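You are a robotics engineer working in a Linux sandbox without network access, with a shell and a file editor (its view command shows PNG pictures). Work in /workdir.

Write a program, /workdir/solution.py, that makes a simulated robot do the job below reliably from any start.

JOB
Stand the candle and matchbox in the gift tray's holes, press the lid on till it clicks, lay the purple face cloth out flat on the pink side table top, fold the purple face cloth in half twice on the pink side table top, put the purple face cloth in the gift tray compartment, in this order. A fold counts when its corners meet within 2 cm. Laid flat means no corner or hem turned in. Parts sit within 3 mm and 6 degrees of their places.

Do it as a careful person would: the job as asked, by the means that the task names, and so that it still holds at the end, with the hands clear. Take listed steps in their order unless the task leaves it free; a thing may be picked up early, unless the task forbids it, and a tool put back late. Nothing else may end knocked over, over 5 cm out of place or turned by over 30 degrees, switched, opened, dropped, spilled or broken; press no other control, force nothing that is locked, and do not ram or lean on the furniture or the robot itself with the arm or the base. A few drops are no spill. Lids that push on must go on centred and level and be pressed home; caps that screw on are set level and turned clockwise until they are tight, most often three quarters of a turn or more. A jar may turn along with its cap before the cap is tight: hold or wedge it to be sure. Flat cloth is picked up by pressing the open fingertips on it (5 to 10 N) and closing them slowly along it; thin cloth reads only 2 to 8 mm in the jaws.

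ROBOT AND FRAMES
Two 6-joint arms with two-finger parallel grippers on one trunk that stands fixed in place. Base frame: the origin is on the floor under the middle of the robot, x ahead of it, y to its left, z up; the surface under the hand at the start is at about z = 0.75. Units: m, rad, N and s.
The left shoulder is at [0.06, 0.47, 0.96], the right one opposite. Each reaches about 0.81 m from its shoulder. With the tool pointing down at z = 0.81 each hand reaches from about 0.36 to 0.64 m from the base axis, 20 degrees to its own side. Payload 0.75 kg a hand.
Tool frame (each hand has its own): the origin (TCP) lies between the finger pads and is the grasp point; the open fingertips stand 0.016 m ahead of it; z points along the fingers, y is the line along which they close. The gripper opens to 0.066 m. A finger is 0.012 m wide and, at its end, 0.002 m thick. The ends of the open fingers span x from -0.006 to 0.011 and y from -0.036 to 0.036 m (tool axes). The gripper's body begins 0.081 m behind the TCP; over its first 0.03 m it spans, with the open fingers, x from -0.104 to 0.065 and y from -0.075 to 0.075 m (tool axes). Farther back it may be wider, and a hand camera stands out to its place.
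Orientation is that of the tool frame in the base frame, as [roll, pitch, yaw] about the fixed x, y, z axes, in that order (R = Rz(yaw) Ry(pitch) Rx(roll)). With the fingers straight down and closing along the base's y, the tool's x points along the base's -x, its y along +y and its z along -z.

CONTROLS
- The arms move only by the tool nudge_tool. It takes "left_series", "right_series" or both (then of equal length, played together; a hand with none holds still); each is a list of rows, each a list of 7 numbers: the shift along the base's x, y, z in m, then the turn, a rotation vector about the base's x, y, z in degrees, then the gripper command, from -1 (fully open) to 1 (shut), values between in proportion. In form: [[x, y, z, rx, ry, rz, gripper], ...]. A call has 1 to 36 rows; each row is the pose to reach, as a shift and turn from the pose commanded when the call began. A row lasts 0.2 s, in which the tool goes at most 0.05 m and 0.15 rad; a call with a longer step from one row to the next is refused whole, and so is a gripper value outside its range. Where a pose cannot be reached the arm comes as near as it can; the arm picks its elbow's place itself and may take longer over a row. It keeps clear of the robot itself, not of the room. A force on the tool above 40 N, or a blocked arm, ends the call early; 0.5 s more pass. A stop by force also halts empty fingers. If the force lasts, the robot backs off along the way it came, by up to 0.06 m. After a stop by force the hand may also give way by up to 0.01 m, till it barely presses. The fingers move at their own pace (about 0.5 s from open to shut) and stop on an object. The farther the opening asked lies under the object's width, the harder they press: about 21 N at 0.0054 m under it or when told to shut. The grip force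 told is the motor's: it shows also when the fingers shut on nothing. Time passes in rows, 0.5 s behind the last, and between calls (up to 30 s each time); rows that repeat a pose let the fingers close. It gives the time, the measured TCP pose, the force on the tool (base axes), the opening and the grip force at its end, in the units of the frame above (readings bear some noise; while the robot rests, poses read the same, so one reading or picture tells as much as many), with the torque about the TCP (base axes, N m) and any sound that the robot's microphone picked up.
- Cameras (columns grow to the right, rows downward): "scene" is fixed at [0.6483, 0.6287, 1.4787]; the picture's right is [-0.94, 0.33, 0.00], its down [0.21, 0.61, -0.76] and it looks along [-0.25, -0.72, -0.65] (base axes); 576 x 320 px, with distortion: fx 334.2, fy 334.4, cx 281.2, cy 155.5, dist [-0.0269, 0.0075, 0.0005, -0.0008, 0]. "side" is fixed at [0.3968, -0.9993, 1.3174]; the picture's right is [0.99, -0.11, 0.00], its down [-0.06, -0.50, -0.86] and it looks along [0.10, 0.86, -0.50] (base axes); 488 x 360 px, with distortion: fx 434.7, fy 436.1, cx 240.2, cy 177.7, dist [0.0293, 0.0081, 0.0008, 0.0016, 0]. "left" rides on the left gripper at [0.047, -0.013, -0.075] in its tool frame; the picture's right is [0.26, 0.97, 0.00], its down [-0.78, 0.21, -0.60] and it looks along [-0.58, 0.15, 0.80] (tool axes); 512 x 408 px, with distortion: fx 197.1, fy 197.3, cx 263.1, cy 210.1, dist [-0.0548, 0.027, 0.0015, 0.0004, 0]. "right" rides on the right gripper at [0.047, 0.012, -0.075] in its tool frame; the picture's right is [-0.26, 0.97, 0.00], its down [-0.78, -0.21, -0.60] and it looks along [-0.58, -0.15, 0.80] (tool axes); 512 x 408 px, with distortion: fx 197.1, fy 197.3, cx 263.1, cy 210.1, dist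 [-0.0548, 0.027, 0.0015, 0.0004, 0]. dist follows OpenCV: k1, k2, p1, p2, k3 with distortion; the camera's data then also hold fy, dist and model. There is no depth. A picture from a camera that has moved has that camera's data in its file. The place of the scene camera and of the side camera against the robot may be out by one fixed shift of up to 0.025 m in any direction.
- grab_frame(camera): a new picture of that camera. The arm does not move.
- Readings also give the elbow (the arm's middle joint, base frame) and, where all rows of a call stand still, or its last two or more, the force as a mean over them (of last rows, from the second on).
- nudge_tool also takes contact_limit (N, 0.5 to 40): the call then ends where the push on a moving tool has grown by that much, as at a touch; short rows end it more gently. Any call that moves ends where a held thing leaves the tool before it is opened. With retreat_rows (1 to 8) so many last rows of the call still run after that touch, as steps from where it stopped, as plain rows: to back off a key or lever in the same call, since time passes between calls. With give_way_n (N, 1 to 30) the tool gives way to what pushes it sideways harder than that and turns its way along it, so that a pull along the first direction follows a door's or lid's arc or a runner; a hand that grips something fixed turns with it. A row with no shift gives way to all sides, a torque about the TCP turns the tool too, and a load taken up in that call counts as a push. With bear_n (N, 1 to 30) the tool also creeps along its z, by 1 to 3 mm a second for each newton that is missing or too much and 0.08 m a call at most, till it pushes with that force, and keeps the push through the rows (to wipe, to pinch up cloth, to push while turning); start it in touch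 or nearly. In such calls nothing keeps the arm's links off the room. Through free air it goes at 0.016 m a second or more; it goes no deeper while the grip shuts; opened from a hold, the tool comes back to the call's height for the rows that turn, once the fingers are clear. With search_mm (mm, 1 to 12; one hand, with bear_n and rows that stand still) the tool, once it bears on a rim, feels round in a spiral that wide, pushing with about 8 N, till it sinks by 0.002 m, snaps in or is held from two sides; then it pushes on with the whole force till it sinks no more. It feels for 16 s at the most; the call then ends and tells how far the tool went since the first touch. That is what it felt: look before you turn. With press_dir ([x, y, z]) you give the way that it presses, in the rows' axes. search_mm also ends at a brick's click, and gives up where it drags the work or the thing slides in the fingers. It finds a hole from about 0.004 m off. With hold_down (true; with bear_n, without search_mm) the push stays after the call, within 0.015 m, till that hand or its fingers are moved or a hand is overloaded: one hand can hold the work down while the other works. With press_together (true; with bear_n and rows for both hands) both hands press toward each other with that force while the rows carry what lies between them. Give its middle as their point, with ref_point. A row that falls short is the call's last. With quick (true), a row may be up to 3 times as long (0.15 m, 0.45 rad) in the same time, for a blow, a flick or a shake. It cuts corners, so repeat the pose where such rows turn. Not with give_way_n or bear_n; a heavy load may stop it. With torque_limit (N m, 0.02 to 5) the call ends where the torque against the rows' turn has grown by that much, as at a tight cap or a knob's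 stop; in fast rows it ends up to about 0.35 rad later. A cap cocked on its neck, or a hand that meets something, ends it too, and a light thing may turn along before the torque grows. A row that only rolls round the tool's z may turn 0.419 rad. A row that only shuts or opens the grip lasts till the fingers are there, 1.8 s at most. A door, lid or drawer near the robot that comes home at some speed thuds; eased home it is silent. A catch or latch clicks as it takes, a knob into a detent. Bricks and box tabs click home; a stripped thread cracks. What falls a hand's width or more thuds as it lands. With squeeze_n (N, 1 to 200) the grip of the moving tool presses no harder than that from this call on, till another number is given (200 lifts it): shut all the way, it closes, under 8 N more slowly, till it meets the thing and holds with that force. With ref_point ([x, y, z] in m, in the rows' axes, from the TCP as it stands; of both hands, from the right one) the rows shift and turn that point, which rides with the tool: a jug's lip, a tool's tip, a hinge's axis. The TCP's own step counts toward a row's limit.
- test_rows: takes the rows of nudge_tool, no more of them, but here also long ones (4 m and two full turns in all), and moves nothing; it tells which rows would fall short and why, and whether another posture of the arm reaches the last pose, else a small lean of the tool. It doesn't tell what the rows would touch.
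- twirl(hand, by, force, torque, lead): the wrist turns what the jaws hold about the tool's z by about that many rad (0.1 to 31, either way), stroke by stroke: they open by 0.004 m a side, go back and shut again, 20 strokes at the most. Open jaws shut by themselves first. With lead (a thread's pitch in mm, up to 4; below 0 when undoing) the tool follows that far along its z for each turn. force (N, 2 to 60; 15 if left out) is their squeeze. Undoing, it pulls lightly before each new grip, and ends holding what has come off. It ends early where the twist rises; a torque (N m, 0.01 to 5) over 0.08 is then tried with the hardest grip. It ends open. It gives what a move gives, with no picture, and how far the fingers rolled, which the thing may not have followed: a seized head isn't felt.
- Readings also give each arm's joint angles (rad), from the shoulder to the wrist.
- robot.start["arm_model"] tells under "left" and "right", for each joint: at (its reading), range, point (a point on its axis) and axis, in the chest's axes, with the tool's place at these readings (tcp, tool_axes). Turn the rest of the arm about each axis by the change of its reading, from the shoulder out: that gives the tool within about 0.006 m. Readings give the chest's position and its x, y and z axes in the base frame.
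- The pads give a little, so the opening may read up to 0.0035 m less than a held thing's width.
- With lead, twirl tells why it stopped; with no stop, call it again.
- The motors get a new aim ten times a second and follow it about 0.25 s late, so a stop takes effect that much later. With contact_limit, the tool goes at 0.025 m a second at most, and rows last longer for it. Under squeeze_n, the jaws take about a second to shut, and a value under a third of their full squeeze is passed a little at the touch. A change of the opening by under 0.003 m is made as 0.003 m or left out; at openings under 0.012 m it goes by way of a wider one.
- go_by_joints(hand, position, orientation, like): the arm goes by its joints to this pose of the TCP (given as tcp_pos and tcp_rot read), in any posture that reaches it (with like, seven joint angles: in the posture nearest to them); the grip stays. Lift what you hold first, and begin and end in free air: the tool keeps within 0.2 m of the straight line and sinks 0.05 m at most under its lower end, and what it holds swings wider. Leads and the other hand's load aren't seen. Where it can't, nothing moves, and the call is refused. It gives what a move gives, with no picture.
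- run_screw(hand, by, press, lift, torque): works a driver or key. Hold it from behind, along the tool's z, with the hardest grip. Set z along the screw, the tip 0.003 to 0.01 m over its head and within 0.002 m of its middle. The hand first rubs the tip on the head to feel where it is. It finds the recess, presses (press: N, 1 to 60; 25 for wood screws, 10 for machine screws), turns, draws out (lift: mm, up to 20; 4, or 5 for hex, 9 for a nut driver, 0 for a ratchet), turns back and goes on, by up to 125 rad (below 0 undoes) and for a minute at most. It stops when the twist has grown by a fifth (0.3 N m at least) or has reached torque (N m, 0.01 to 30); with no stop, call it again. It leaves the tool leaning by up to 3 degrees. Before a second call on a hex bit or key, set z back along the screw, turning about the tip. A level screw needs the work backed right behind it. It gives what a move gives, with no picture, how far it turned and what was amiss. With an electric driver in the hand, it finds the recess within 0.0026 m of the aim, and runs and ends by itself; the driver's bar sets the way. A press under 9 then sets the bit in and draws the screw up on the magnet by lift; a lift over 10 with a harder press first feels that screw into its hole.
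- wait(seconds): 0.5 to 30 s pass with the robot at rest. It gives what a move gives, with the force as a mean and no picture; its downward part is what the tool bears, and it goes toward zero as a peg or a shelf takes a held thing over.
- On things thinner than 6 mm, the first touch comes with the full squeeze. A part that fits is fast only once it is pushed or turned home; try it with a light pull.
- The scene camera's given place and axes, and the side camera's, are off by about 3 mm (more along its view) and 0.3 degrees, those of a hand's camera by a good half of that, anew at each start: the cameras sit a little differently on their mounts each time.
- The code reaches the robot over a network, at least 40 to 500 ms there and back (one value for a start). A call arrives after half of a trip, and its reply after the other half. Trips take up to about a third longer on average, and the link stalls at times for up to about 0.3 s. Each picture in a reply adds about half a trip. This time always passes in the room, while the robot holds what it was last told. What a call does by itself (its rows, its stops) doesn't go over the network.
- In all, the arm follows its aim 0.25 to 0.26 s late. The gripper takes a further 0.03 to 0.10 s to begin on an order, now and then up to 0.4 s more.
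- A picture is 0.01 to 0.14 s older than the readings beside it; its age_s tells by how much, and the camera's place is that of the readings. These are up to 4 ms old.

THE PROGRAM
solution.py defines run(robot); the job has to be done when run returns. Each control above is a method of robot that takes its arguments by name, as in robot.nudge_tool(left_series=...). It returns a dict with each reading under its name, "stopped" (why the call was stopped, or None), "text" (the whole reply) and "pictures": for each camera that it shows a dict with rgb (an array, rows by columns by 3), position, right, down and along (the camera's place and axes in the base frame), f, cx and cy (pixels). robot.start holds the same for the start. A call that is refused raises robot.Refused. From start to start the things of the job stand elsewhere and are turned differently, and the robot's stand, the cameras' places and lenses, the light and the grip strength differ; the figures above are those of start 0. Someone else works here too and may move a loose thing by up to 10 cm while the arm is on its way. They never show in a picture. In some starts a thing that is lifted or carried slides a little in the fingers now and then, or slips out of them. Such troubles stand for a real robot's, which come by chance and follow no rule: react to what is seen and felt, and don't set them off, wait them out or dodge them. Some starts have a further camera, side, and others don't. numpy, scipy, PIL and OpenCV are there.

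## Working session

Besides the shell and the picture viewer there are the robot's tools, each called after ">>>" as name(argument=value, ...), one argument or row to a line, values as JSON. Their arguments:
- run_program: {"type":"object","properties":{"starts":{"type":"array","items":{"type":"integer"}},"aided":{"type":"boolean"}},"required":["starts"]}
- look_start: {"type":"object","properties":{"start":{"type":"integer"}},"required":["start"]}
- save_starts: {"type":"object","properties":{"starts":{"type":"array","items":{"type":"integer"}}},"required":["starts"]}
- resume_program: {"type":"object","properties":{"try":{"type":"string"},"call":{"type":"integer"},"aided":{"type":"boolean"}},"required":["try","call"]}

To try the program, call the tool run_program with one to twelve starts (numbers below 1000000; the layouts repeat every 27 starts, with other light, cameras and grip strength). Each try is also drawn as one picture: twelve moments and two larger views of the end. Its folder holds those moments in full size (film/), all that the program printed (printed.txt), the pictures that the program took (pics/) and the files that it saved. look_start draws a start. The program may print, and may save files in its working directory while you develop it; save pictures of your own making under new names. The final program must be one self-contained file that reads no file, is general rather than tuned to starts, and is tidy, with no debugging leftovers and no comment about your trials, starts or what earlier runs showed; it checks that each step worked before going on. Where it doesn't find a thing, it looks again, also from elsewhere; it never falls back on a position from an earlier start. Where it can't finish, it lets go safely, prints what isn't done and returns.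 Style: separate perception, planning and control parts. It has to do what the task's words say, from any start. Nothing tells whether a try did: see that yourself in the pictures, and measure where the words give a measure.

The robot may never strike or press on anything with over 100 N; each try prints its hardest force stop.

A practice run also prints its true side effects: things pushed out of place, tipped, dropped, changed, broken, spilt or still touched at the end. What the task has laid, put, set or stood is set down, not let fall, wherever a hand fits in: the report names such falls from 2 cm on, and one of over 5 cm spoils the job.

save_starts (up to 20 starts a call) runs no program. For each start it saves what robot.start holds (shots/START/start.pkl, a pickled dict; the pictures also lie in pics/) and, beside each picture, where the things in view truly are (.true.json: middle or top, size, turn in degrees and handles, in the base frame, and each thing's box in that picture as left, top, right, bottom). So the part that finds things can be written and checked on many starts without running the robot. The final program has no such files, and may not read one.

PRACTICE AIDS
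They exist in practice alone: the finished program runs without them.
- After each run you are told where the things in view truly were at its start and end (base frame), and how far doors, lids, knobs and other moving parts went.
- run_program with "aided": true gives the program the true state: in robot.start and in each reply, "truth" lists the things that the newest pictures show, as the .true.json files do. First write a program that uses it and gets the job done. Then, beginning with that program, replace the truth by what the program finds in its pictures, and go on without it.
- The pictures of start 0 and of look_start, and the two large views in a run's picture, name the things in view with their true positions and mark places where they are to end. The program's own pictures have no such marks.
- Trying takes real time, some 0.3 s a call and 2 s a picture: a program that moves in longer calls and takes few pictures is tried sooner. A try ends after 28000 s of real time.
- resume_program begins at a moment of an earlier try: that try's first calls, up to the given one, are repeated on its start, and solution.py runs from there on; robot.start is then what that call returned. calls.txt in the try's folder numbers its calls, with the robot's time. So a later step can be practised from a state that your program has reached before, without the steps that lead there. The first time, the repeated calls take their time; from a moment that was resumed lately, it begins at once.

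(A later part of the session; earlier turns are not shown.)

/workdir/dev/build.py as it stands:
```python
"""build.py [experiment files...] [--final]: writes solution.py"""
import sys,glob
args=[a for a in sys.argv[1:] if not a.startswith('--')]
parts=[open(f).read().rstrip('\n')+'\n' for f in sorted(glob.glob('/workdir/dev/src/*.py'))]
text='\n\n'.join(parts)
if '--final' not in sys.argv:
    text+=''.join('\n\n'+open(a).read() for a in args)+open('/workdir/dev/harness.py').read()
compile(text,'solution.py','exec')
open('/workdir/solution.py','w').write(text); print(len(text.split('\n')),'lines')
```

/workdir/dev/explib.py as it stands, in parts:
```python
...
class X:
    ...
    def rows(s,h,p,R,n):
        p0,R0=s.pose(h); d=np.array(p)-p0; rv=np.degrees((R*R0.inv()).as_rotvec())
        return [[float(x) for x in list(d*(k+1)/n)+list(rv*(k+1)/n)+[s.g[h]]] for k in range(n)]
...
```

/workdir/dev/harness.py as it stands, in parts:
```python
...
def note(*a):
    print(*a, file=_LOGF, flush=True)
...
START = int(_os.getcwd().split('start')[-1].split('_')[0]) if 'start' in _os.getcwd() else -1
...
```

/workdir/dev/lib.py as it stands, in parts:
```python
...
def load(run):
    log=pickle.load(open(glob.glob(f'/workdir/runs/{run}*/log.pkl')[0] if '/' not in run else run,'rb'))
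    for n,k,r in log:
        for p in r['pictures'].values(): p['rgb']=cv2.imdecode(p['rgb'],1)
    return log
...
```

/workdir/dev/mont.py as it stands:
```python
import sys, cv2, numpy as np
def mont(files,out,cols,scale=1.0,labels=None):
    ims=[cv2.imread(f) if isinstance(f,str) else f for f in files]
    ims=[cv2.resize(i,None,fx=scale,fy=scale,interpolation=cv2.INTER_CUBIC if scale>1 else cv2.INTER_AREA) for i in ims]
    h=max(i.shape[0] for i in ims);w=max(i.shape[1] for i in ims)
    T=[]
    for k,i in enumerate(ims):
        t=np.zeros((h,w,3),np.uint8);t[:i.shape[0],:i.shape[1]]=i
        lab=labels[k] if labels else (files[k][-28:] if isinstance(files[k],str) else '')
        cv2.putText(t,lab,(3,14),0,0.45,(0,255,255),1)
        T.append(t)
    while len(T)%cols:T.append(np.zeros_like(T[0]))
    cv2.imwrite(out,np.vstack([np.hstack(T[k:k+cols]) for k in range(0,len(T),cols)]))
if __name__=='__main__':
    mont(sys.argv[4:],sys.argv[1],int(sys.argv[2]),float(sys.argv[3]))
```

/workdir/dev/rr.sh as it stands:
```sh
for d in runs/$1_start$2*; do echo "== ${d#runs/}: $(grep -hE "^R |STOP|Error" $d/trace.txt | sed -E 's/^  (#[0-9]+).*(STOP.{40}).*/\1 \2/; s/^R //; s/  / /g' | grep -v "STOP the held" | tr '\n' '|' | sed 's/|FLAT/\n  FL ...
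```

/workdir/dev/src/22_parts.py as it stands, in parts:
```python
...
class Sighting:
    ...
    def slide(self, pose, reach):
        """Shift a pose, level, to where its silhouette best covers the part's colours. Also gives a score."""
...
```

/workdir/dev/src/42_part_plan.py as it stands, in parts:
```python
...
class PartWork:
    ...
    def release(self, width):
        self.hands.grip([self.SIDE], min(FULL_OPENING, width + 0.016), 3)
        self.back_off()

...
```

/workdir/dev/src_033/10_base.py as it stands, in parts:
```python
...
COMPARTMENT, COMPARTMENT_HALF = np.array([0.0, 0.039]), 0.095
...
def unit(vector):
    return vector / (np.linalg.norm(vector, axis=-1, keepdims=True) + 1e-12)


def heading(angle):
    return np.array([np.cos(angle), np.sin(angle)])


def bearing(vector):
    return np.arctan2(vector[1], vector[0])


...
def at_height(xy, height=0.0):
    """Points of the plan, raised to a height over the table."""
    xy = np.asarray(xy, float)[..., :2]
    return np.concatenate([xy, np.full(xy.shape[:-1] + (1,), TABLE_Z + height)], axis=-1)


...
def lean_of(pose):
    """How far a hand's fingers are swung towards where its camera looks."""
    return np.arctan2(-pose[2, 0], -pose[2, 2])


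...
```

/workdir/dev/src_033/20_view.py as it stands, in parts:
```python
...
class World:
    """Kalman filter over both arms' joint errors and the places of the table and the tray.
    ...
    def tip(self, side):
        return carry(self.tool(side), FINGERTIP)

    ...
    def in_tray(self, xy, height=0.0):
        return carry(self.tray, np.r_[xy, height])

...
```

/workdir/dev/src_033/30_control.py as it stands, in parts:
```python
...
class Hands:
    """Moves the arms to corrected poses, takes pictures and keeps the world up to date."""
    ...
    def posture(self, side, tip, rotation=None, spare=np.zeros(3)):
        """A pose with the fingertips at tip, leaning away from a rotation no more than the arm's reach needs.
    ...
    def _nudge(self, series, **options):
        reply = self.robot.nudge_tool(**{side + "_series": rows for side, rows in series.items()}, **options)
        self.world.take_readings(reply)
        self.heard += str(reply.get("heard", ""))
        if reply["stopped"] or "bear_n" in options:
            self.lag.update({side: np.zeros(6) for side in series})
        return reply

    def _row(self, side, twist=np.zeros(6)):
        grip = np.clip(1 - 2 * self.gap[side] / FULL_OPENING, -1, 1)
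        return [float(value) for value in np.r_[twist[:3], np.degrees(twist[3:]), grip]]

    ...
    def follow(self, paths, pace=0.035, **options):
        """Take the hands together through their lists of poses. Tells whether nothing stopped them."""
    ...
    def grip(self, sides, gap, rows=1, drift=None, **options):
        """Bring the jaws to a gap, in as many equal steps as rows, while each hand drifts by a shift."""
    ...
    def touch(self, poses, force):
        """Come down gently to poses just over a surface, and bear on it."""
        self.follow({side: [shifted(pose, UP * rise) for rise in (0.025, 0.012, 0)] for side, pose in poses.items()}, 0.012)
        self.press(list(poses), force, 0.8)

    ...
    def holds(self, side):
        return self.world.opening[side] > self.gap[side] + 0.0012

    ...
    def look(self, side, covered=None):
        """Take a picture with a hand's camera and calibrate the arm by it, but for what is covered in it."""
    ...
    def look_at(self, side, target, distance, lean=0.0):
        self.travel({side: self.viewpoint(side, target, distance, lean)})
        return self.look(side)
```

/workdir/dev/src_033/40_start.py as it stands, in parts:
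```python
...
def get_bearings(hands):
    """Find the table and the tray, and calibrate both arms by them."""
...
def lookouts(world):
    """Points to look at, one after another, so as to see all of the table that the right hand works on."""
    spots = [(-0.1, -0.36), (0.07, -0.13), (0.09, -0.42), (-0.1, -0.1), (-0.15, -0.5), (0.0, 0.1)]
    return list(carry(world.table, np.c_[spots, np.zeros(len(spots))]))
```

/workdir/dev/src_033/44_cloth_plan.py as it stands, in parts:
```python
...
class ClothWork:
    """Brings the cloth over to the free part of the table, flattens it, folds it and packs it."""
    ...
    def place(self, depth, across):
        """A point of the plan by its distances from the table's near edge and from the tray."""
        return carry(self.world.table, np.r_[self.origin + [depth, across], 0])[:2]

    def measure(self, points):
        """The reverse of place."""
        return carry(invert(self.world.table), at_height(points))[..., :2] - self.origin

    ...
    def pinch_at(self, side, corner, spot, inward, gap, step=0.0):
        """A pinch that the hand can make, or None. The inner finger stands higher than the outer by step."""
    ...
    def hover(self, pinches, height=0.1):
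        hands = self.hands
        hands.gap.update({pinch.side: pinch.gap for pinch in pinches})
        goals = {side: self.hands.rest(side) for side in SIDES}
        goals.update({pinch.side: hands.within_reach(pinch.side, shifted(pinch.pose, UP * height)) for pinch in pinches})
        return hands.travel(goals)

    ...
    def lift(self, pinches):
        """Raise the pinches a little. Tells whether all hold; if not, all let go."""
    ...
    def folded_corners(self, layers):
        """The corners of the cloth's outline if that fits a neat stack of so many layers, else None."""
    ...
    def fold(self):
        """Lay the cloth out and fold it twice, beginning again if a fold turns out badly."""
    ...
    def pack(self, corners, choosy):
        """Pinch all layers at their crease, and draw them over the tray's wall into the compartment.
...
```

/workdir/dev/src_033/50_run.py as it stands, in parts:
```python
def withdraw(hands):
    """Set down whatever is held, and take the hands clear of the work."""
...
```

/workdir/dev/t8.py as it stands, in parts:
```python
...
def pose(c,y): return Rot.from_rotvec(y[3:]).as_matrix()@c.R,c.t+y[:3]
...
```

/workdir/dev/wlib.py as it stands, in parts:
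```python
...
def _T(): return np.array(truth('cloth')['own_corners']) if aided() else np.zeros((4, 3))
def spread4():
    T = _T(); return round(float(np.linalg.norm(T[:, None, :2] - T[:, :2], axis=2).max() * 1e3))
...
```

```bash
cd /workdir; cat > dev/e22.py <<'E'
def run(robot):
    hands = Hands(robot, World(robot.start)); get_bearings(hands); w = hands.world; hands.look_at('right', lookouts(w)[1], 0.37)
    cw = ClothWork(hands); rng = np.random.default_rng(START); out = []; cw.corners_meet = lambda within: spread4() < 25
    rel4 = lambda: (_T()[cw.idx][[3, 0, 1], :2] - _T()[cw.idx][2, :2])
    while robot.n < CALLS:
        if cw.stack is None or spread4() > 38:
            if robot.n > CALLS - 150: break
            cw.fold()
        goal = w.in_tray(COMPARTMENT)[:2]; spot = cw.place(cw.measure(goal)[0], 0.118)
        if np.linalg.norm(cw.stack.mean(0) - spot) > 0.014 or abs(unit(cw.stack[1] - cw.stack[0])[1]) > 0.12: cw.stack = cw.slide('left', cw.stack, spot)
        if cw.stack is None: continue
        p = choose(rng); corners = cw.stack; middle = corners.mean(0); way = unit(corners[2] + corners[3] - corners[0] - corners[1])
        pinch = cw.pinch_at('right', None, corners[:2].mean(0) + p['depth'] * way, way, p['gap'], p['step'])
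        if not pinch: note('R nopinch'); cw.stack = cw.slide('left', cw.stack, spot); continue
        cw.hover([pinch]); hands.look('right'); R0 = rel4(); c0 = _T()[cw.idx][2]; n0 = robot.n
        hands.touch({'right': pinch.pose}, p['force']); pinch.spot = w.tip('right')[:2] + way * pinch.gap / 2; tip0 = w.tip('right'); rows = []
        twist = np.r_[way * (p['drift'] * pinch.gap - 0.016 * p['roll']), 0, np.r_[heading(bearing(way) - np.pi / 2), 0] * p['roll']]
        for share in np.linspace(0, 1, p['rows'] + 1)[1:]:
            hands.gap['right'] = pinch.gap * (1 - share); rows.append(hands._row('right', share * twist))
        hands._nudge({'right': rows}, bear_n=p['force'], press_dir=[0, 0, -1]); hands.grip(['right'], 0); w0 = w.opening['right']; c1 = _T()[cw.idx][2]; tip1 = w.tip('right')
        o = dict(p, start=START, n=n0, w0=w0, R0=R0, pushed=c1 - c0, tip0=tip0, tip1=tip1, lean=lean_of(pinch.pose))
        if cw.lift([pinch]):
            o['w1'] = w.opening['right']; goal = goal + pinch.spot - middle; at = lambda *step: hands.posture('right', at_height(*step), pinch.pose[:3, :3])
            hands.follow({'right': [at(*s) for s in [(pinch.spot - 0.02 * way, 0.06), (goal + 0.05 * way, 0.06), (goal, 0.035)]]}, 0.015)
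            o.update(w2=w.opening['right'], R1=rel4())
            if hands.holds('right'):
                hands.follow({'right': [at(*s) for s in [(goal + 0.03 * way, 0.12), (goal + 0.06 * way, 0.17), (pinch.spot + 0.07 * way, 0.17), (pinch.spot + 0.06 * way, 0.11), (pinch.spot + 0.01 * way, 0.06), (pinch.spot - 0.008 * way, 0.03)]]}, 0.022)
            cw.release(['right'], -way, 0.058); o['R2'] = rel4()
        out.append(o); _pk.dump(out, open('pack.pkl', 'wb')); cw.near = _T()[:, :2].mean(0) - 0.05; cw.stack = cw.folded_corners(4)
    withdraw(hands)
E
cat > dev/p22.py <<'E'
CALLS = 560
def choose(rng):
    return dict(gap=0.066, depth=rng.choice([0.036, 0.044, 0.052]), step=rng.choice([0.011, 0.016]), roll=rng.choice([0, 0.15, 0.3]), force=int(rng.choice([7, 11])), rows=int(rng.choice([4, 8])), drift=0.55)
E
python3 dev/build.py dev/wlib.py dev/p22.py dev/e22.py
```

```text
2373 lines
```

>>> run_program(
  starts=[103,104,105,106,107,108],
  aided=true,
)

```text
start 103: the program ran to its end; ended at 1016 s after 566 calls; force stops 0; side effects: none; picture: runs/035_start103/film.png
truly, at the start (base frame, m): lavender tin candle middle [0.574, -0.143, 0.776], turned -25.0 degrees; teal matchbox middle [0.619, -0.243, 0.768], turned 100.0 degrees; gold tin lid middle [0.396, -0.371, 0.758], turned -177.0 degrees; purple face cloth middle [0.537, -0.473, 0.771], its own corners [[0.537, -0.395, 0.753], [0.484, -0.482, 0.753], [0.572, -0.611, 0.753], [0.607, -0.388, 0.754]], 33% lying open; pink side table top top [0.533, -0.058, 0.75], turned -90.0 degrees; gift tray compartment top [0.412, -0.141, 0.755], turned -90.0 degrees; wooden gift tray middle [0.412, -0.18, 0.762], turned -90.0 degrees; toy frog middle [0.702, 0.053, 0.814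], turned -104.0 degrees; toy mouse middle [0.708, 0.104, 0.803], turned -104.0 degrees; toy duck middle [0.71, 0.138, 0.792], turned -98.0 degrees; toy crab middle [0.698, 0.176, 0.797], turned -98.0 degrees; toy owl middle [0.762, 0.051, 0.846], turned -104.0 degrees; toy pig middle [0.761, 0.099, 0.847], turned -104.0 degrees
truly, at the end (base frame, m): lavender tin candle middle [0.574, -0.143, 0.776], turned -25.0 degrees; teal matchbox middle [0.619, -0.243, 0.768], turned 100.0 degrees; gold tin lid middle [0.396, -0.371, 0.758], turned -177.0 degrees; purple face cloth middle [0.403, 0.062, 0.765], its own corners [[0.474, 0.113, 0.755], [0.458, 0.139, 0.753], [0.48, 0.103, 0.755], [0.474, 0.081, 0.753]], 26% lying open; pink side table top top [0.533, -0.058, 0.75], turned -90.0 degrees; gift tray compartment top [0.412, -0.141, 0.755], turned -90.0 degrees; wooden gift tray middle [0.412, -0.18, 0.762], turned -90.0 degrees; small film bag middle [0.493, 0.506, 0.752]; snow globe middle [0.669, 0.475, 0.894], turned -90.0 degrees; white thread spool middle [0.646, 0.402, 0.778], turned -90.0 degrees; boxed eraser middle [0.656, 0.356, 0.782], turned -94.0 degrees; clear craft case lid middle [0.681, 0.341, 0.82], turned to -0.0 degrees (shut 0.0, open 170.0); pink bauble middle [0.655, 0.28, 0.785], turned -90.0 degrees; teal mini stamp middle [0.663, 0.399, 0.782], turned -90.0 degrees; upper organiser drawer middle [0.666, 0.477, 0.816], slid to 0.0 (shut 0.0, open 0.062); candle tin middle [0.337, 0.639, 0.763], turned -90.0 degrees
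truly, parts that move: clear craft case lid turns from 0 (shut) to 170 (open) degrees: -0 at the start, -0 to -0 on the way, -0 at the end; upper organiser drawer slides from 0 (shut) to 62 (open) mm: 0 at the start, 0 to 0 on the way, 0 at the end; pale pink case lid turns from 0 (shut) to 170 (open) degrees: 0 at the start, 0 to 0 on the way, 0 at the end; bright pink case lid turns from 0 (shut) to 170 (open) degrees: 0 at the start, 0 to 0 on the way, 0 at the end; lower organiser drawer slides from 0 (shut) to 62 (open) mm: 0 at the start, 0 to 0 on the way, 0 at the end; pink table drawer slides from 0 (shut) to 210 (open) mm: 0 at the start, 0 to 0 on the way, 0 at the end; tweezers leaf turns from 6 (shut) to 0 (open) degrees: -0 at the start, -0 to -0 on the way, -0 at the end
calls 566 real 2605

start 104: the program ran to its end; ended at 912 s after 524 calls; force stops 1, the hardest at 40 N; side effects: none; picture: runs/035_start104/film.png
truly, at the start (base frame, m): lavender tin candle middle [0.589, -0.076, 0.776], turned 167.0 degrees; teal matchbox middle [0.372, -0.411, 0.768], turned 11.0 degrees; gold tin lid middle [0.41, -0.492, 0.758], turned 53.0 degrees; purple face cloth middle [0.604, -0.504, 0.771], its own corners [[0.591, -0.429, 0.753], [0.551, -0.522, 0.753], [0.65, -0.639, 0.753], [0.669, -0.407, 0.755]], 35% lying open; pink side table top top [0.533, -0.058, 0.75], turned -90.0 degrees; gift tray compartment top [0.412, -0.141, 0.755], turned -90.0 degrees; pink glass bead middle [0.444, 0.567, 0.757], turned -50.0 degrees; curled wax shaving middle [0.405, 0.567, 0.751], turned 0.0 degrees; curled wax shaving middle [0.415, 0.586, 0.751], turned 45.0 degrees; curled wax shaving middle [0.419, 0.566, 0.751], turned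 38.0 degrees; curled wax shaving middle [0.421, 0.58, 0.751], turned 47.0 degrees; curled wax shaving middle [0.388, 0.568, 0.751], turned 105.0 degrees; curled wax shaving middle [0.413, 0.596, 0.751], turned 50.0 degrees; curled wax shaving middle [0.379, 0.568, 0.751], turned 81.0 degrees; curled wax shaving middle [0.378, 0.579, 0.751], turned -2.0 degrees; curled wax shaving middle [0.41, 0.611, 0.751], turned 33.0 degrees
truly, at the end (base frame, m): lavender tin candle middle [0.589, -0.076, 0.776], turned 167.0 degrees; teal matchbox middle [0.372, -0.411, 0.768], turned 11.0 degrees; gold tin lid middle [0.41, -0.492, 0.758], turned 53.0 degrees; purple face cloth middle [0.403, 0.053, 0.767], its own corners [[0.475, 0.077, 0.758], [0.478, 0.073, 0.753], [0.477, 0.114, 0.758], [0.472, 0.091, 0.754]], 25% lying open; pink side table top top [0.533, -0.058, 0.75], turned -90.0 degrees; gift tray compartment top [0.412, -0.141, 0.755], turned -90.0 degrees; wooden gift tray middle [0.412, -0.18, 0.762], turned -90.0 degrees; small film bag middle [0.494, 0.506, 0.752]; steel tweezers middle [0.318, 0.592, 0.754], turned 1.0 degrees; tweezers leaf middle [0.305, 0.6, 0.755], turned to -0.0 degrees (shut 6.0, open 0.0); snow globe middle [0.67, 0.475, 0.894], turned -90.0 degrees; white thread spool middle [0.647, 0.402, 0.778], turned -90.0 degrees; boxed eraser middle [0.656, 0.356, 0.782], turned -94.0 degrees; clear craft case lid middle [0.681, 0.341, 0.82], turned to -0.0 degrees (shut 0.0, open 170.0); candle tin middle [0.337, 0.639, 0.763], turned -90.0 degrees; pink bauble middle [0.655, 0.28, 0.785], turned -90.0 degrees
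truly, parts that move: tweezers leaf turns from 6 (shut) to 0 (open) degrees: -0 at the start, -0 to -0 on the way, -0 at the end; clear craft case lid turns from 0 (shut) to 170 (open) degrees: -0 at the start, -0 to -0 on the way, -0 at the end; upper organiser drawer slides from 0 (shut) to 62 (open) mm: 0 at the start, 0 to 0 on the way, 0 at the end; bright pink case lid turns from 0 (shut) to 170 (open) degrees: 0 at the start, 0 to 0 on the way, 0 at the end; pale pink case lid turns from 0 (shut) to 170 (open) degrees: 0 at the start, 0 to 0 on the way, 0 at the end; pink table drawer slides from 0 (shut) to 210 (open) mm: 0 at the start, 0 to 0 on the way, 0 at the end
calls 524 real 2427

start 105: the program ran to its end; ended at 716 s after 429 calls; force stops 1, the hardest at 40 N; side effects: none; picture: runs/035_start105/film.png
truly, at the start (base frame, m): lavender tin candle middle [0.663, -0.263, 0.776], turned -5.0 degrees; teal matchbox middle [0.351, -0.375, 0.768], turned -17.0 degrees; gold tin lid middle [0.609, -0.164, 0.758], turned 172.0 degrees; purple face cloth middle [0.567, -0.482, 0.773], its own corners [[0.568, -0.404, 0.756], [0.523, -0.492, 0.753], [0.6, -0.618, 0.753], [0.642, -0.401, 0.754]], 32% lying open; pink side table top top [0.533, -0.058, 0.75], turned -90.0 degrees; gift tray compartment top [0.412, -0.141, 0.755], turned -90.0 degrees; wooden gift tray middle [0.412, -0.18, 0.762], turned -90.0 degrees; toy frog middle [0.702, 0.053, 0.814], turned -104.0 degrees; toy mouse middle [0.708, 0.104, 0.803], turned -104.0 degrees; toy crab middle [0.698, 0.176, 0.797], turned -98.0 degrees; toy duck middle [0.71, 0.138, 0.792], turned -98.0 degrees; toy owl middle [0.762, 0.051, 0.846], turned -104.0 degrees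; toy pig middle [0.761, 0.099, 0.847], turned -104.0 degrees; toy lamb middle [0.698, 0.212, 0.796], turned -98.0 degrees; clear display stand middle [0.734, 0.126, 0.783], turned -90.0 degrees
truly, at the end (base frame, m): lavender tin candle middle [0.663, -0.263, 0.776], turned -5.0 degrees; teal matchbox middle [0.351, -0.375, 0.768], turned -17.0 degrees; gold tin lid middle [0.609, -0.164, 0.758], turned 172.0 degrees; purple face cloth middle [0.422, 0.061, 0.767], its own corners [[0.505, 0.095, 0.765], [0.452, 0.068, 0.755], [0.503, 0.105, 0.753], [0.505, 0.108, 0.759]], 25% lying open; pink side table top top [0.533, -0.058, 0.75], turned -90.0 degrees; gift tray compartment top [0.412, -0.141, 0.755], turned -90.0 degrees; wooden gift tray middle [0.412, -0.18, 0.762], turned -90.0 degrees; small film bag middle [0.494, 0.506, 0.752]; pink table drawer middle [0.427, 0.387, 0.675], slid to 0.0 (shut 0.0, open 0.21); steel tweezers middle [0.318, 0.592, 0.754], turned 1.0 degrees; snow globe middle [0.67, 0.475, 0.894], turned -90.0 degrees; white thread spool middle [0.647, 0.402, 0.778], turned -90.0 degrees; boxed eraser middle [0.656, 0.356, 0.782], turned -94.0 degrees; clear craft case lid middle [0.681, 0.341, 0.82], turned to -0.0 degrees (shut 0.0, open 170.0); pink bauble middle [0.655, 0.28, 0.785], turned -90.0 degrees; teal mini stamp middle [0.663, 0.399, 0.782], turned -90.0 degrees
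truly, parts that move: pink table drawer slides from 0 (shut) to 210 (open) mm: 0 at the start, 0 to 0 on the way, 0 at the end; clear craft case lid turns from 0 (shut) to 170 (open) degrees: -0 at the start, -0 to -0 on the way, -0 at the end; upper organiser drawer slides from 0 (shut) to 62 (open) mm: 0 at the start, 0 to 0 on the way, 0 at the end; bright pink case lid turns from 0 (shut) to 170 (open) degrees: 0 at the start, 0 to 0 on the way, 0 at the end; pale pink case lid turns from 0 (shut) to 170 (open) degrees: 0 at the start, 0 to 0 on the way, 0 at the end; lower organiser drawer slides from 0 (shut) to 62 (open) mm: 0 at the start, 0 to 0 on the way, 0 at the end; tweezers leaf turns from 6 (shut) to 0 (open) degrees: -0 at the start, -0 to -0 on the way, -0 at the end
calls 429 real 1788

start 106: the program ran to its end; ended at 755 s after 426 calls; force stops 0; side effects: none; picture: runs/035_start106/film.png
truly, at the start (base frame, m): lavender tin candle middle [0.597, -0.189, 0.776], turned 120.0 degrees; teal matchbox middle [0.394, -0.396, 0.768], turned -158.0 degrees; gold tin lid middle [0.629, -0.289, 0.758], turned 66.0 degrees; purple face cloth middle [0.594, -0.48, 0.772], its own corners [[0.576, -0.415, 0.757], [0.543, -0.512, 0.753], [0.676, -0.607, 0.753], [0.612, -0.379, 0.754]], 34% lying open; pink side table top top [0.533, -0.058, 0.75], turned -90.0 degrees; gift tray compartment top [0.412, -0.141, 0.755], turned -90.0 degrees; wooden gift tray middle [0.412, -0.18, 0.762], turned -90.0 degrees; toy frog middle [0.702, 0.053, 0.814], turned -104.0 degrees; toy mouse middle [0.708, 0.104, 0.803], turned -104.0 degrees; toy duck middle [0.71, 0.138, 0.792], turned -98.0 degrees; toy crab middle [0.698,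 0.176, 0.797], turned -98.0 degrees; toy owl middle [0.762, 0.051, 0.846], turned -104.0 degrees; toy pig middle [0.761, 0.099, 0.847], turned -104.0 degrees; toy lamb middle [0.698, 0.212, 0.796], turned -98.0 degrees; clear display stand middle [0.734, 0.126, 0.783], turned -90.0 degrees; pink bauble middle [0.655, 0.28, 0.785], turned -90.0 degrees
truly, at the end (base frame, m): lavender tin candle middle [0.597, -0.189, 0.776], turned 120.0 degrees; teal matchbox middle [0.394, -0.396, 0.768], turned -158.0 degrees; gold tin lid middle [0.629, -0.289, 0.758], turned 66.0 degrees; purple face cloth middle [0.415, 0.073, 0.766], its own corners [[0.468, 0.076, 0.753], [0.48, 0.114, 0.753], [0.482, 0.142, 0.756], [0.471, 0.134, 0.771]], 26% lying open; pink side table top top [0.533, -0.058, 0.75], turned -90.0 degrees; gift tray compartment top [0.412, -0.141, 0.755], turned -90.0 degrees; wooden gift tray middle [0.412, -0.18, 0.762], turned -90.0 degrees; small film bag middle [0.493, 0.506, 0.752]; steel tweezers middle [0.318, 0.592, 0.754], turned 1.0 degrees; snow globe middle [0.669, 0.475, 0.894], turned -90.0 degrees; tweezers leaf middle [0.305, 0.601, 0.755], turned to -0.0 degrees (shut 6.0, open 0.0); white thread spool middle [0.646, 0.402, 0.778], turned -90.0 degrees; boxed eraser middle [0.656, 0.356, 0.782], turned -94.0 degrees; clear craft case lid middle [0.681, 0.341, 0.82], turned to -0.0 degrees (shut 0.0, open 170.0); pink bauble middle [0.655, 0.28, 0.785], turned -90.0 degrees; teal mini stamp middle [0.663, 0.399, 0.782], turned -90.0 degrees
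truly, parts that move: tweezers leaf turns from 6 (shut) to 0 (open) degrees: -0 at the start, -0 to -0 on the way, -0 at the end; clear craft case lid turns from 0 (shut) to 170 (open) degrees: -0 at the start, -0 to -0 on the way, -0 at the end; upper organiser drawer slides from 0 (shut) to 62 (open) mm: 0 at the start, 0 to 0 on the way, 0 at the end; bright pink case lid turns from 0 (shut) to 170 (open) degrees: 0 at the start, 0 to 0 on the way, 0 at the end; pale pink case lid turns from 0 (shut) to 170 (open) degrees: 0 at the start, 0 to 0 on the way, 0 at the end; lower organiser drawer slides from 0 (shut) to 62 (open) mm: 0 at the start, 0 to 0 on the way, 0 at the end; pink table drawer slides from 0 (shut) to 210 (open) mm: 0 at the start, 0 to 0 on the way, 0 at the end
calls 426 real 1856

start 107: the program ran to its end; ended at 832 s after 444 calls; force stops 0; side effects: none; picture: runs/035_start107/film.png
truly, at the start (base frame, m): lavender tin candle middle [0.622, -0.094, 0.776], turned 179.0 degrees; teal matchbox middle [0.357, -0.401, 0.768], turned 142.0 degrees; gold tin lid middle [0.587, -0.227, 0.758], turned -135.0 degrees; purple face cloth middle [0.585, -0.456, 0.772], its own corners [[0.612, -0.383, 0.755], [0.532, -0.446, 0.753], [0.563, -0.596, 0.753], [0.682, -0.401, 0.754]], 33% lying open; pink side table top top [0.533, -0.058, 0.75], turned -90.0 degrees; gift tray compartment top [0.412, -0.141, 0.755], turned -90.0 degrees; curled wax shaving middle [0.413, 0.596, 0.751], turned 50.0 degrees; curled wax shaving middle [0.415, 0.586, 0.751], turned 45.0 degrees; curled wax shaving middle [0.41, 0.611, 0.751], turned 33.0 degrees; curled wax shaving middle [0.402, 0.618, 0.751], turned 21.0 degrees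; pink glass bead middle [0.444, 0.567, 0.757], turned -50.0 degrees; curled wax shaving middle [0.378, 0.579, 0.751], turned -2.0 degrees; curled wax shaving middle [0.421, 0.58, 0.751], turned 47.0 degrees; curled wax shaving middle [0.405, 0.567, 0.751], turned 0.0 degrees; curled wax shaving middle [0.388, 0.568, 0.751], turned 105.0 degrees; curled wax shaving middle [0.378, 0.615, 0.751], turned 53.0 degrees
truly, at the end (base frame, m): lavender tin candle middle [0.622, -0.094, 0.776], turned 179.0 degrees; teal matchbox middle [0.357, -0.401, 0.768], turned 142.0 degrees; gold tin lid middle [0.587, -0.227, 0.758], turned -135.0 degrees; purple face cloth middle [0.414, 0.078, 0.765], its own corners [[0.489, 0.127, 0.758], [0.473, 0.148, 0.755], [0.484, 0.136, 0.753], [0.477, 0.065, 0.753]], 25% lying open; pink side table top top [0.533, -0.058, 0.75], turned -90.0 degrees; gift tray compartment top [0.412, -0.141, 0.755], turned -90.0 degrees; wooden gift tray middle [0.412, -0.18, 0.762], turned -90.0 degrees; small film bag middle [0.494, 0.506, 0.752]; steel tweezers middle [0.318, 0.592, 0.754], turned 1.0 degrees; snow globe middle [0.67, 0.475, 0.894], turned -90.0 degrees; white thread spool middle [0.647, 0.402, 0.778], turned -90.0 degrees; boxed eraser middle [0.656, 0.356, 0.782], turned -94.0 degrees; clear craft case lid middle [0.681, 0.341, 0.82], turned to -0.0 degrees (shut 0.0, open 170.0); pink bauble middle [0.655, 0.28, 0.785], turned -90.0 degrees; teal mini stamp middle [0.663, 0.399, 0.782], turned -90.0 degrees; candle tin middle [0.337, 0.639, 0.763], turned -90.0 degrees
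truly, parts that move: clear craft case lid turns from 0 (shut) to 170 (open) degrees: -0 at the start, -0 to -0 on the way, -0 at the end; upper organiser drawer slides from 0 (shut) to 62 (open) mm: 0 at the start, 0 to 0 on the way, 0 at the end; bright pink case lid turns from 0 (shut) to 170 (open) degrees: 0 at the start, 0 to 0 on the way, 0 at the end; pink table drawer slides from 0 (shut) to 210 (open) mm: 0 at the start, 0 to 0 on the way, 0 at the end; pale pink case lid turns from 0 (shut) to 170 (open) degrees: 0 at the start, 0 to 0 on the way, 0 at the end; tweezers leaf turns from 6 (shut) to 0 (open) degrees: -0 at the start, -0 to -0 on the way, -0 at the end; lower organiser drawer slides from 0 (shut) to 62 (open) mm: 0 at the start, 0 to 0 on the way, 0 at the end
calls 444 real 2160

start 108: the program ran to its end; ended at 753 s after 419 calls; force stops 0; side effects: none; picture: runs/035_start108/film.png
truly, at the start (base frame, m): lavender tin candle middle [0.584, -0.228, 0.776], turned -41.0 degrees; teal matchbox middle [0.33, -0.478, 0.768], turned 66.0 degrees; gold tin lid middle [0.432, -0.414, 0.758], turned -152.0 degrees; purple face cloth middle [0.615, -0.498, 0.77], its own corners [[0.635, -0.425, 0.756], [0.559, -0.487, 0.753], [0.598, -0.641, 0.753], [0.712, -0.435, 0.754]], 36% lying open; pink side table top top [0.533, -0.058, 0.75], turned -90.0 degrees; gift tray compartment top [0.412, -0.141, 0.755], turned -90.0 degrees; wooden gift tray middle [0.412, -0.18, 0.762], turned -90.0 degrees; toy frog middle [0.702, 0.053, 0.814], turned -104.0 degrees
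truly, at the end (base frame, m): lavender tin candle middle [0.584, -0.228, 0.776], turned -41.0 degrees; teal matchbox middle [0.33, -0.478, 0.768], turned 66.0 degrees; gold tin lid middle [0.432, -0.414, 0.758], turned -152.0 degrees; purple face cloth middle [0.412, 0.063, 0.766], its own corners [[0.484, 0.122, 0.768], [0.475, 0.136, 0.753], [0.487, 0.103, 0.758], [0.483, 0.094, 0.753]], 26% lying open; pink side table top top [0.533, -0.058, 0.75], turned -90.0 degrees; gift tray compartment top [0.412, -0.141, 0.755], turned -90.0 degrees; wooden gift tray middle [0.412, -0.18, 0.762], turned -90.0 degrees; small film bag middle [0.493, 0.506, 0.752]; pink table drawer middle [0.427, 0.387, 0.675], slid to 0.0 (shut 0.0, open 0.21); snow globe middle [0.669, 0.475, 0.894], turned -90.0 degrees; steel tweezers middle [0.318, 0.592, 0.754], turned 1.0 degrees; tweezers leaf middle [0.305, 0.601, 0.755], turned to -0.0 degrees (shut 6.0, open 0.0); white thread spool middle [0.646, 0.402, 0.778], turned -90.0 degrees; boxed eraser middle [0.656, 0.356, 0.782], turned -94.0 degrees; clear craft case lid middle [0.681, 0.341, 0.82], turned to -0.0 degrees (shut 0.0, open 170.0); pink bauble middle [0.655, 0.28, 0.785], turned -90.0 degrees
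truly, parts that move: pink table drawer slides from 0 (shut) to 210 (open) mm: 0 at the start, 0 to 0 on the way, 0 at the end; tweezers leaf turns from 6 (shut) to 0 (open) degrees: -0 at the start, -0 to -0 on the way, -0 at the end; clear craft case lid turns from 0 (shut) to 170 (open) degrees: -0 at the start, -0 to -0 on the way, -0 at the end; upper organiser drawer slides from 0 (shut) to 62 (open) mm: 0 at the start, 0 to 0 on the way, 0 at the end; bright pink case lid turns from 0 (shut) to 170 (open) degrees: 0 at the start, 0 to 0 on the way, 0 at the end; pale pink case lid turns from 0 (shut) to 170 (open) degrees: 0 at the start, 0 to 0 on the way, 0 at the end; lower organiser drawer slides from 0 (shut) to 62 (open) mm: 0 at the start, 0 to 0 on the way, 0 at the end
calls 419 real 1935
```

```bash
cd /workdir; cat > dev/t95.py <<'E'
exec(open('/workdir/dev/lib.py').read())
O=sum([pickle.load(open(f,'rb')) for p in sys.argv[1:] for f in sorted(glob.glob('/workdir/runs/%s*/pack.pkl'%p))],[])
I=lambda v:str(np.round(np.asarray(v)*1e3).astype(int))
for o in sorted(O,key=lambda o:(o['depth'],o['roll'],o['step'])):
    print(o['start'],o['n'],'d%.0f roll%.2f st%.0f F%d r%d'%(o['depth']*1e3,o['roll'],o['step']*1e3,o['force'],o['rows']),'w %.1f %.1f %.1f'%(o['w0']*1e3,o.get('w1',0)*1e3,o.get('w2',0)*1e3),'R0',I(o['R0'][:,1]),'shift',I((o['R1']-o['R0'])[:,1]) if 'R1' in o else '', 'push',I(o['pushed'][:2]))
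E
python3 dev/t95.py 035; grep -h STOP runs/035*/trace.txt | cut -c1-260
```

```text
103 359 d36 roll0.15 st11 F11 r4 w 9.0 8.4 8.4 R0 [-2  8 -6] shift [-2 -5 -4] push [ 1 13]
104 433 d36 roll0.15 st11 F11 r4 w 8.1 8.1 7.8 R0 [ 5  9 -4] shift [-2 -1 -3] push [-8 17]
108 278 d36 roll0.15 st11 F11 r4 w 8.7 8.6 8.6 R0 [-2  7 -5] shift [3 3 1] push [7 9]
105 278 d36 roll0.15 st16 F7 r4 w 9.5 8.6 8.6 R0 [ 6 19  8] shift [-2 -2 -5] push [-3 16]
106 411 d36 roll0.15 st16 F7 r8 w 9.6 8.8 8.8 R0 [ 3 11  4] shift [1 2 1] push [-1 11]
104 509 d36 roll0.30 st11 F7 r8 w 11.1 10.3 10.0 R0 [11 24 24] shift [-13  -8 -20] push [-5 15]
105 414 d36 roll0.30 st11 F11 r4 w 10.5 9.0 8.8 R0 [ 3 11 -1] shift [-6 -5 -4] push [8 5]
105 119 d36 roll0.30 st16 F11 r8 w 7.8 7.8 7.8 R0 [ 5 13  2] shift [-2 -3 -6] push [  0 -20]
107 113 d36 roll0.30 st16 F7 r8 w 8.8 8.3 8.1 R0 [-2  8 -3] shift [2 2 2] push [-4 13]
108 141 d36 roll0.30 st16 F11 r4 w 11.0 9.1 9.1 R0 [ 5 21 13] shift [4 3 2] push [3 9]
103 195 d44 roll0.00 st11 F7 r8 w 9.3 9.0 9.0 R0 [-2  8 -4] shift [ -3 -10 -11] push [5 4]
104 290 d44 roll0.00 st11 F7 r8 w 12.7 12.4 12.4 R0 [-10  18   7] shift [-5 -3 -6] push [9 3]
107 278 d44 roll0.00 st11 F7 r4 w 12.6 12.1 12.1 R0 [-1  0 -7] shift [0 0 1] push [10  3]
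104 138 d44 roll0.15 st11 F11 r8 w 13.0 12.7 12.7 R0 [-8  8 -7] shift [2 7 9] push [11  6]
104 122 d44 roll0.15 st16 F7 r8 w 13.0 12.4 12.2 R0 [-1 16  1] shift [ 9 11 14] push [7 8]
104 267 d44 roll0.15 st16 F11 r8 w 13.2 12.4 12.2 R0 [-13  19   5] shift [5 5 4] push [17  0]
106 117 d44 roll0.15 st16 F7 r4 w 10.4 9.8 9.6 R0 [-2  6 -6] shift [-3 -5 -2] push [1 6]
103 491 d44 roll0.30 st11 F11 r4 w 14.7 13.5 13.2 R0 [-3 10 -4] shift [2 2 2] push [7 9]
103 528 d44 roll0.30 st11 F7 r4 w 12.3 12.0 11.7 R0 [12 30 15] shift [-16 -11 -13] push [6 7]
104 244 d44 roll0.30 st11 F11 r8 w 11.9 11.6 11.6 R0 [-16  12  -4] shift [ 7  9 12] push [ 3 11]
104 479 d44 roll0.30 st11 F7 r4 w 11.1 10.5 10.3 R0 [15 26 10] shift [-13 -10 -13] push [-2 18]
107 129 d44 roll0.30 st11 F11 r4 w 11.5 9.2 8.8 R0 [19 38 30] shift [-17 -28 -35] push [5 1]
103 232 d44 roll0.30 st16 F11 r4 w 9.0 8.7 8.4 R0 [11 17 19] shift [ -9  -1 -12] push [-1 13]
104 184 d52 roll0.00 st11 F7 r4 w 12.7 11.9 11.9 R0 [-10  12  -6] shift [2 3 5] push [16  4]
104 221 d52 roll0.00 st11 F11 r8 w 12.4 11.9 11.6 R0 [-12  15  -1] shift [3 2 5] push [13  8]
108 388 d52 roll0.00 st11 F7 r4 w 14.1 13.1 12.9 R0 [ 0 17  6] shift [4 6 6] push [11 10]
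104 456 d52 roll0.00 st16 F11 r4 w 9.2 8.4 8.4 R0 [13 27 14] shift [-10 -11 -15] push [12  7]
107 429 d52 roll0.00 st16 F7 r8 w 14.8 13.9 13.9 R0 [ 2 10 -2] shift [-4 -3 -5] push [7 7]
103 551 d52 roll0.15 st11 F7 r4 w 12.9 12.6 12.6 R0 [10 34 17] shift [-9 -7 -7] push [ 2 12]
108 404 d52 roll0.15 st11 F7 r8 w 13.7 13.3 13.1 R0 [10 29 16] shift [21 23 21] push [ 3 16]
104 92 d52 roll0.15 st16 F11 r4 w 13.8 12.7 12.7 R0 [-3  8 -1] shift [3 3 4] push [ 4 14]
104 161 d52 roll0.30 st16 F11 r4 w 12.4 12.4 12.2 R0 [-10  10  -6] shift [ 4  7 10] push [ 1 15]
  #468 t811.2 r n4 [ 1.3  2.7 79.5] g-0.76 -> [0.4071, 0.0163, 0.8304] F[0.8, 0.6, 2.8] w0.0581 0.1  STOP stopped in row 4 (right hand): the force on the tool passed its limit at 40 N (the readings are from after the stop); the commanded pose is now the measur
  #122 t192.5 r n8 [-1.3 31.5  0. ] g1.00 -> [0.4247, 0.012, 0.7725] F[-2.0, -3.7, 1.2] w0.05 0.9 {'bear_n': 11, 'press_dir': [0, 0, -1]} STOP stopped in row 2 (right hand): the force on the tool passed its limit at 40 N (the readings are from after the stop);
  #338 t606.1 l n2 [ 3.9 -1.3 44.6] g1.00 -> [0.5809, 0.2086, 0.7888] F[-0.2, -0.2, -0.2] w0.0052 3.5 | r n2 [ 1.8  2.9 46. ] g1.00 -> [0.5285, 0.0236, 0.7862] F[0.1, -0.1, -0.1] w0.0 14.9  STOP stopped in row 2 (right hand): the held thing left the tool; the 
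```

```bash
cd /workdir; python3 - <<'E'
import pickle,glob,numpy as np
O=sum([pickle.load(open(f,'rb')) for f in sorted(glob.glob('/workdir/runs/035*/pack.pkl'))],[])
for d in (0.036,0.044,0.052):
    D=np.array([(o['R1']-o['R0']).ravel()*1e3 for o in O if o['depth']==d and np.abs(o['R0']).max()<0.022]); print(d,len(D),D.mean(0).round(1),D.std(0).round(1))
E
sh dev/rr.sh 035 | cut -c1-330 | grep -oE "(first|second) [^|]*" | tr '\n' ';'; grep -B6 -A3 "#468" runs/035_start104/trace.txt | cut -c1-200
```

```text
0.036 9 [-0.  -0.4 -0.3 -0.7  5.3 -1.8] [1.4 3.  2.3 3.1 2.6 3. ]
0.044 8 [-2.5  1.  -1.8  1.4  1.   1. ] [2.9 5.6 3.3 6.5 4.5 8.8]
0.052 5 [-1.   1.6  0.2  2.2  2.4  3. ] [2.3 2.9 3.1 2.9 4.1 4. ]
first [1,13] [1,-3];second [-4,7,-4,-5,3,-3] 12;first [-11,6] [-1,-3];second [-6,8,6,-7,1,-3] 19;first [0,11] [-2,-4];second [-2,10,3,-4,2,-3] 15;first [9,15] [1,-3];second [-7,9,-10,0,2,-3] 15;first [-2,18] [-2,8];second [-1,9,-2,-4,1,5] 13;first [4,13] [-3,7];second [-1,13,-7,3,-1,5] 13;first [3,12] [-5,7];second [-6,18,-9,7,-3,5] 19;first [-5,11] [-1,6];second [0,11,-3,0,1,3] 11;first [2,13] [-2,0];second [-1,6,-2,-6,1,-1] 12;first [14,10] [-1,1];second [4,12,-14,5,2,3] 19;first [-2,16] [-4,-2];second [-7,8,1,-3,-3,-2] 14;first [7,13] [-4,-2];second [3,0,-5,-7,-2,-2] 11;first [-6,13] [-4,2];second [-10,11,-1,-2,-4,2] 16;first [16,16] [-1,6];second [0,21,-13,12,2,5] 21;first [5,9] [11,-4];second [7,6,1,-4,12,-3] 12;first [-5,12] [-2,-2];second [-5,18,-5,7,3,-1] 21;  #462 t798.7 r n18 [  -2.6 -224.2    7.6] g1.00 -> [0.4074, -0.1669, 0.8097] F[4.5, 3.6, -2.7] w0.0084 32.4   
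  #463 t803.7 r n22 [  1.7 262.2  38. ] g1.00 -> [0.4106, 0.0957, 0.8504] F[1.4, 3.0, 0.7] w0.0081 32.0   
  #464 t805.3 r n5 [  0.  -46.1 -38. ] g1.00 -> [0.4083, 0.0487, 0.7979] F[6.1, 8.8, -2.1] w0.0081 31.8   
  #465 t807.1 r n6 [0. 0. 0.] g1.00 -> [0.4103, 0.0506, 0.7958] F[-0.2, 0.1, 1.3] w0.0081 31.7 {'bear_n': 4, 'press_dir': [0, 0, -1]}  
  #466 t808.7 r n4 [ -0.4 -33.6  -9.2] g-0.76 -> [0.4034, 0.0196, 0.777] F[4.0, 6.7, 0.0] w0.0583 0.7 {'bear_n': 4, 'press_dir': [0, 0, -1]}  
  #467 t809.5 r n1 [0. 0. 0.] g-0.76 -> [0.4045, 0.0175, 0.777] F[2.9, 4.9, -0.9] w0.0583 0.3   
  #468 t811.2 r n4 [ 1.3  2.7 79.5] g-0.76 -> [0.4071, 0.0163, 0.8304] F[0.8, 0.6, 2.8] w0.0581 0.1  STOP stopped in row 4 (right hand): the force on the tool passed its limit at 40 N (the readings ar
  #469 t814.0 l n11 [  31.7 -252.3  115.6] g-1.00 -> [0.3983, 0.1052, 1.0802] F[-5.9, 6.6, -4.3] w0.0659 0.0 | r n11 [ -37.8 -227.9  136.9] g-0.76 -> [0.3685, -0.2067, 0.9614] F[4.3, 3.9, -0.4] w0.058
  #470 grab_frame {'camera': 'left'}
SURVEY 4 1 0.25 0.79 [214,169,212,154,212,163,202,180] [127,129,149,138] 14.3
```

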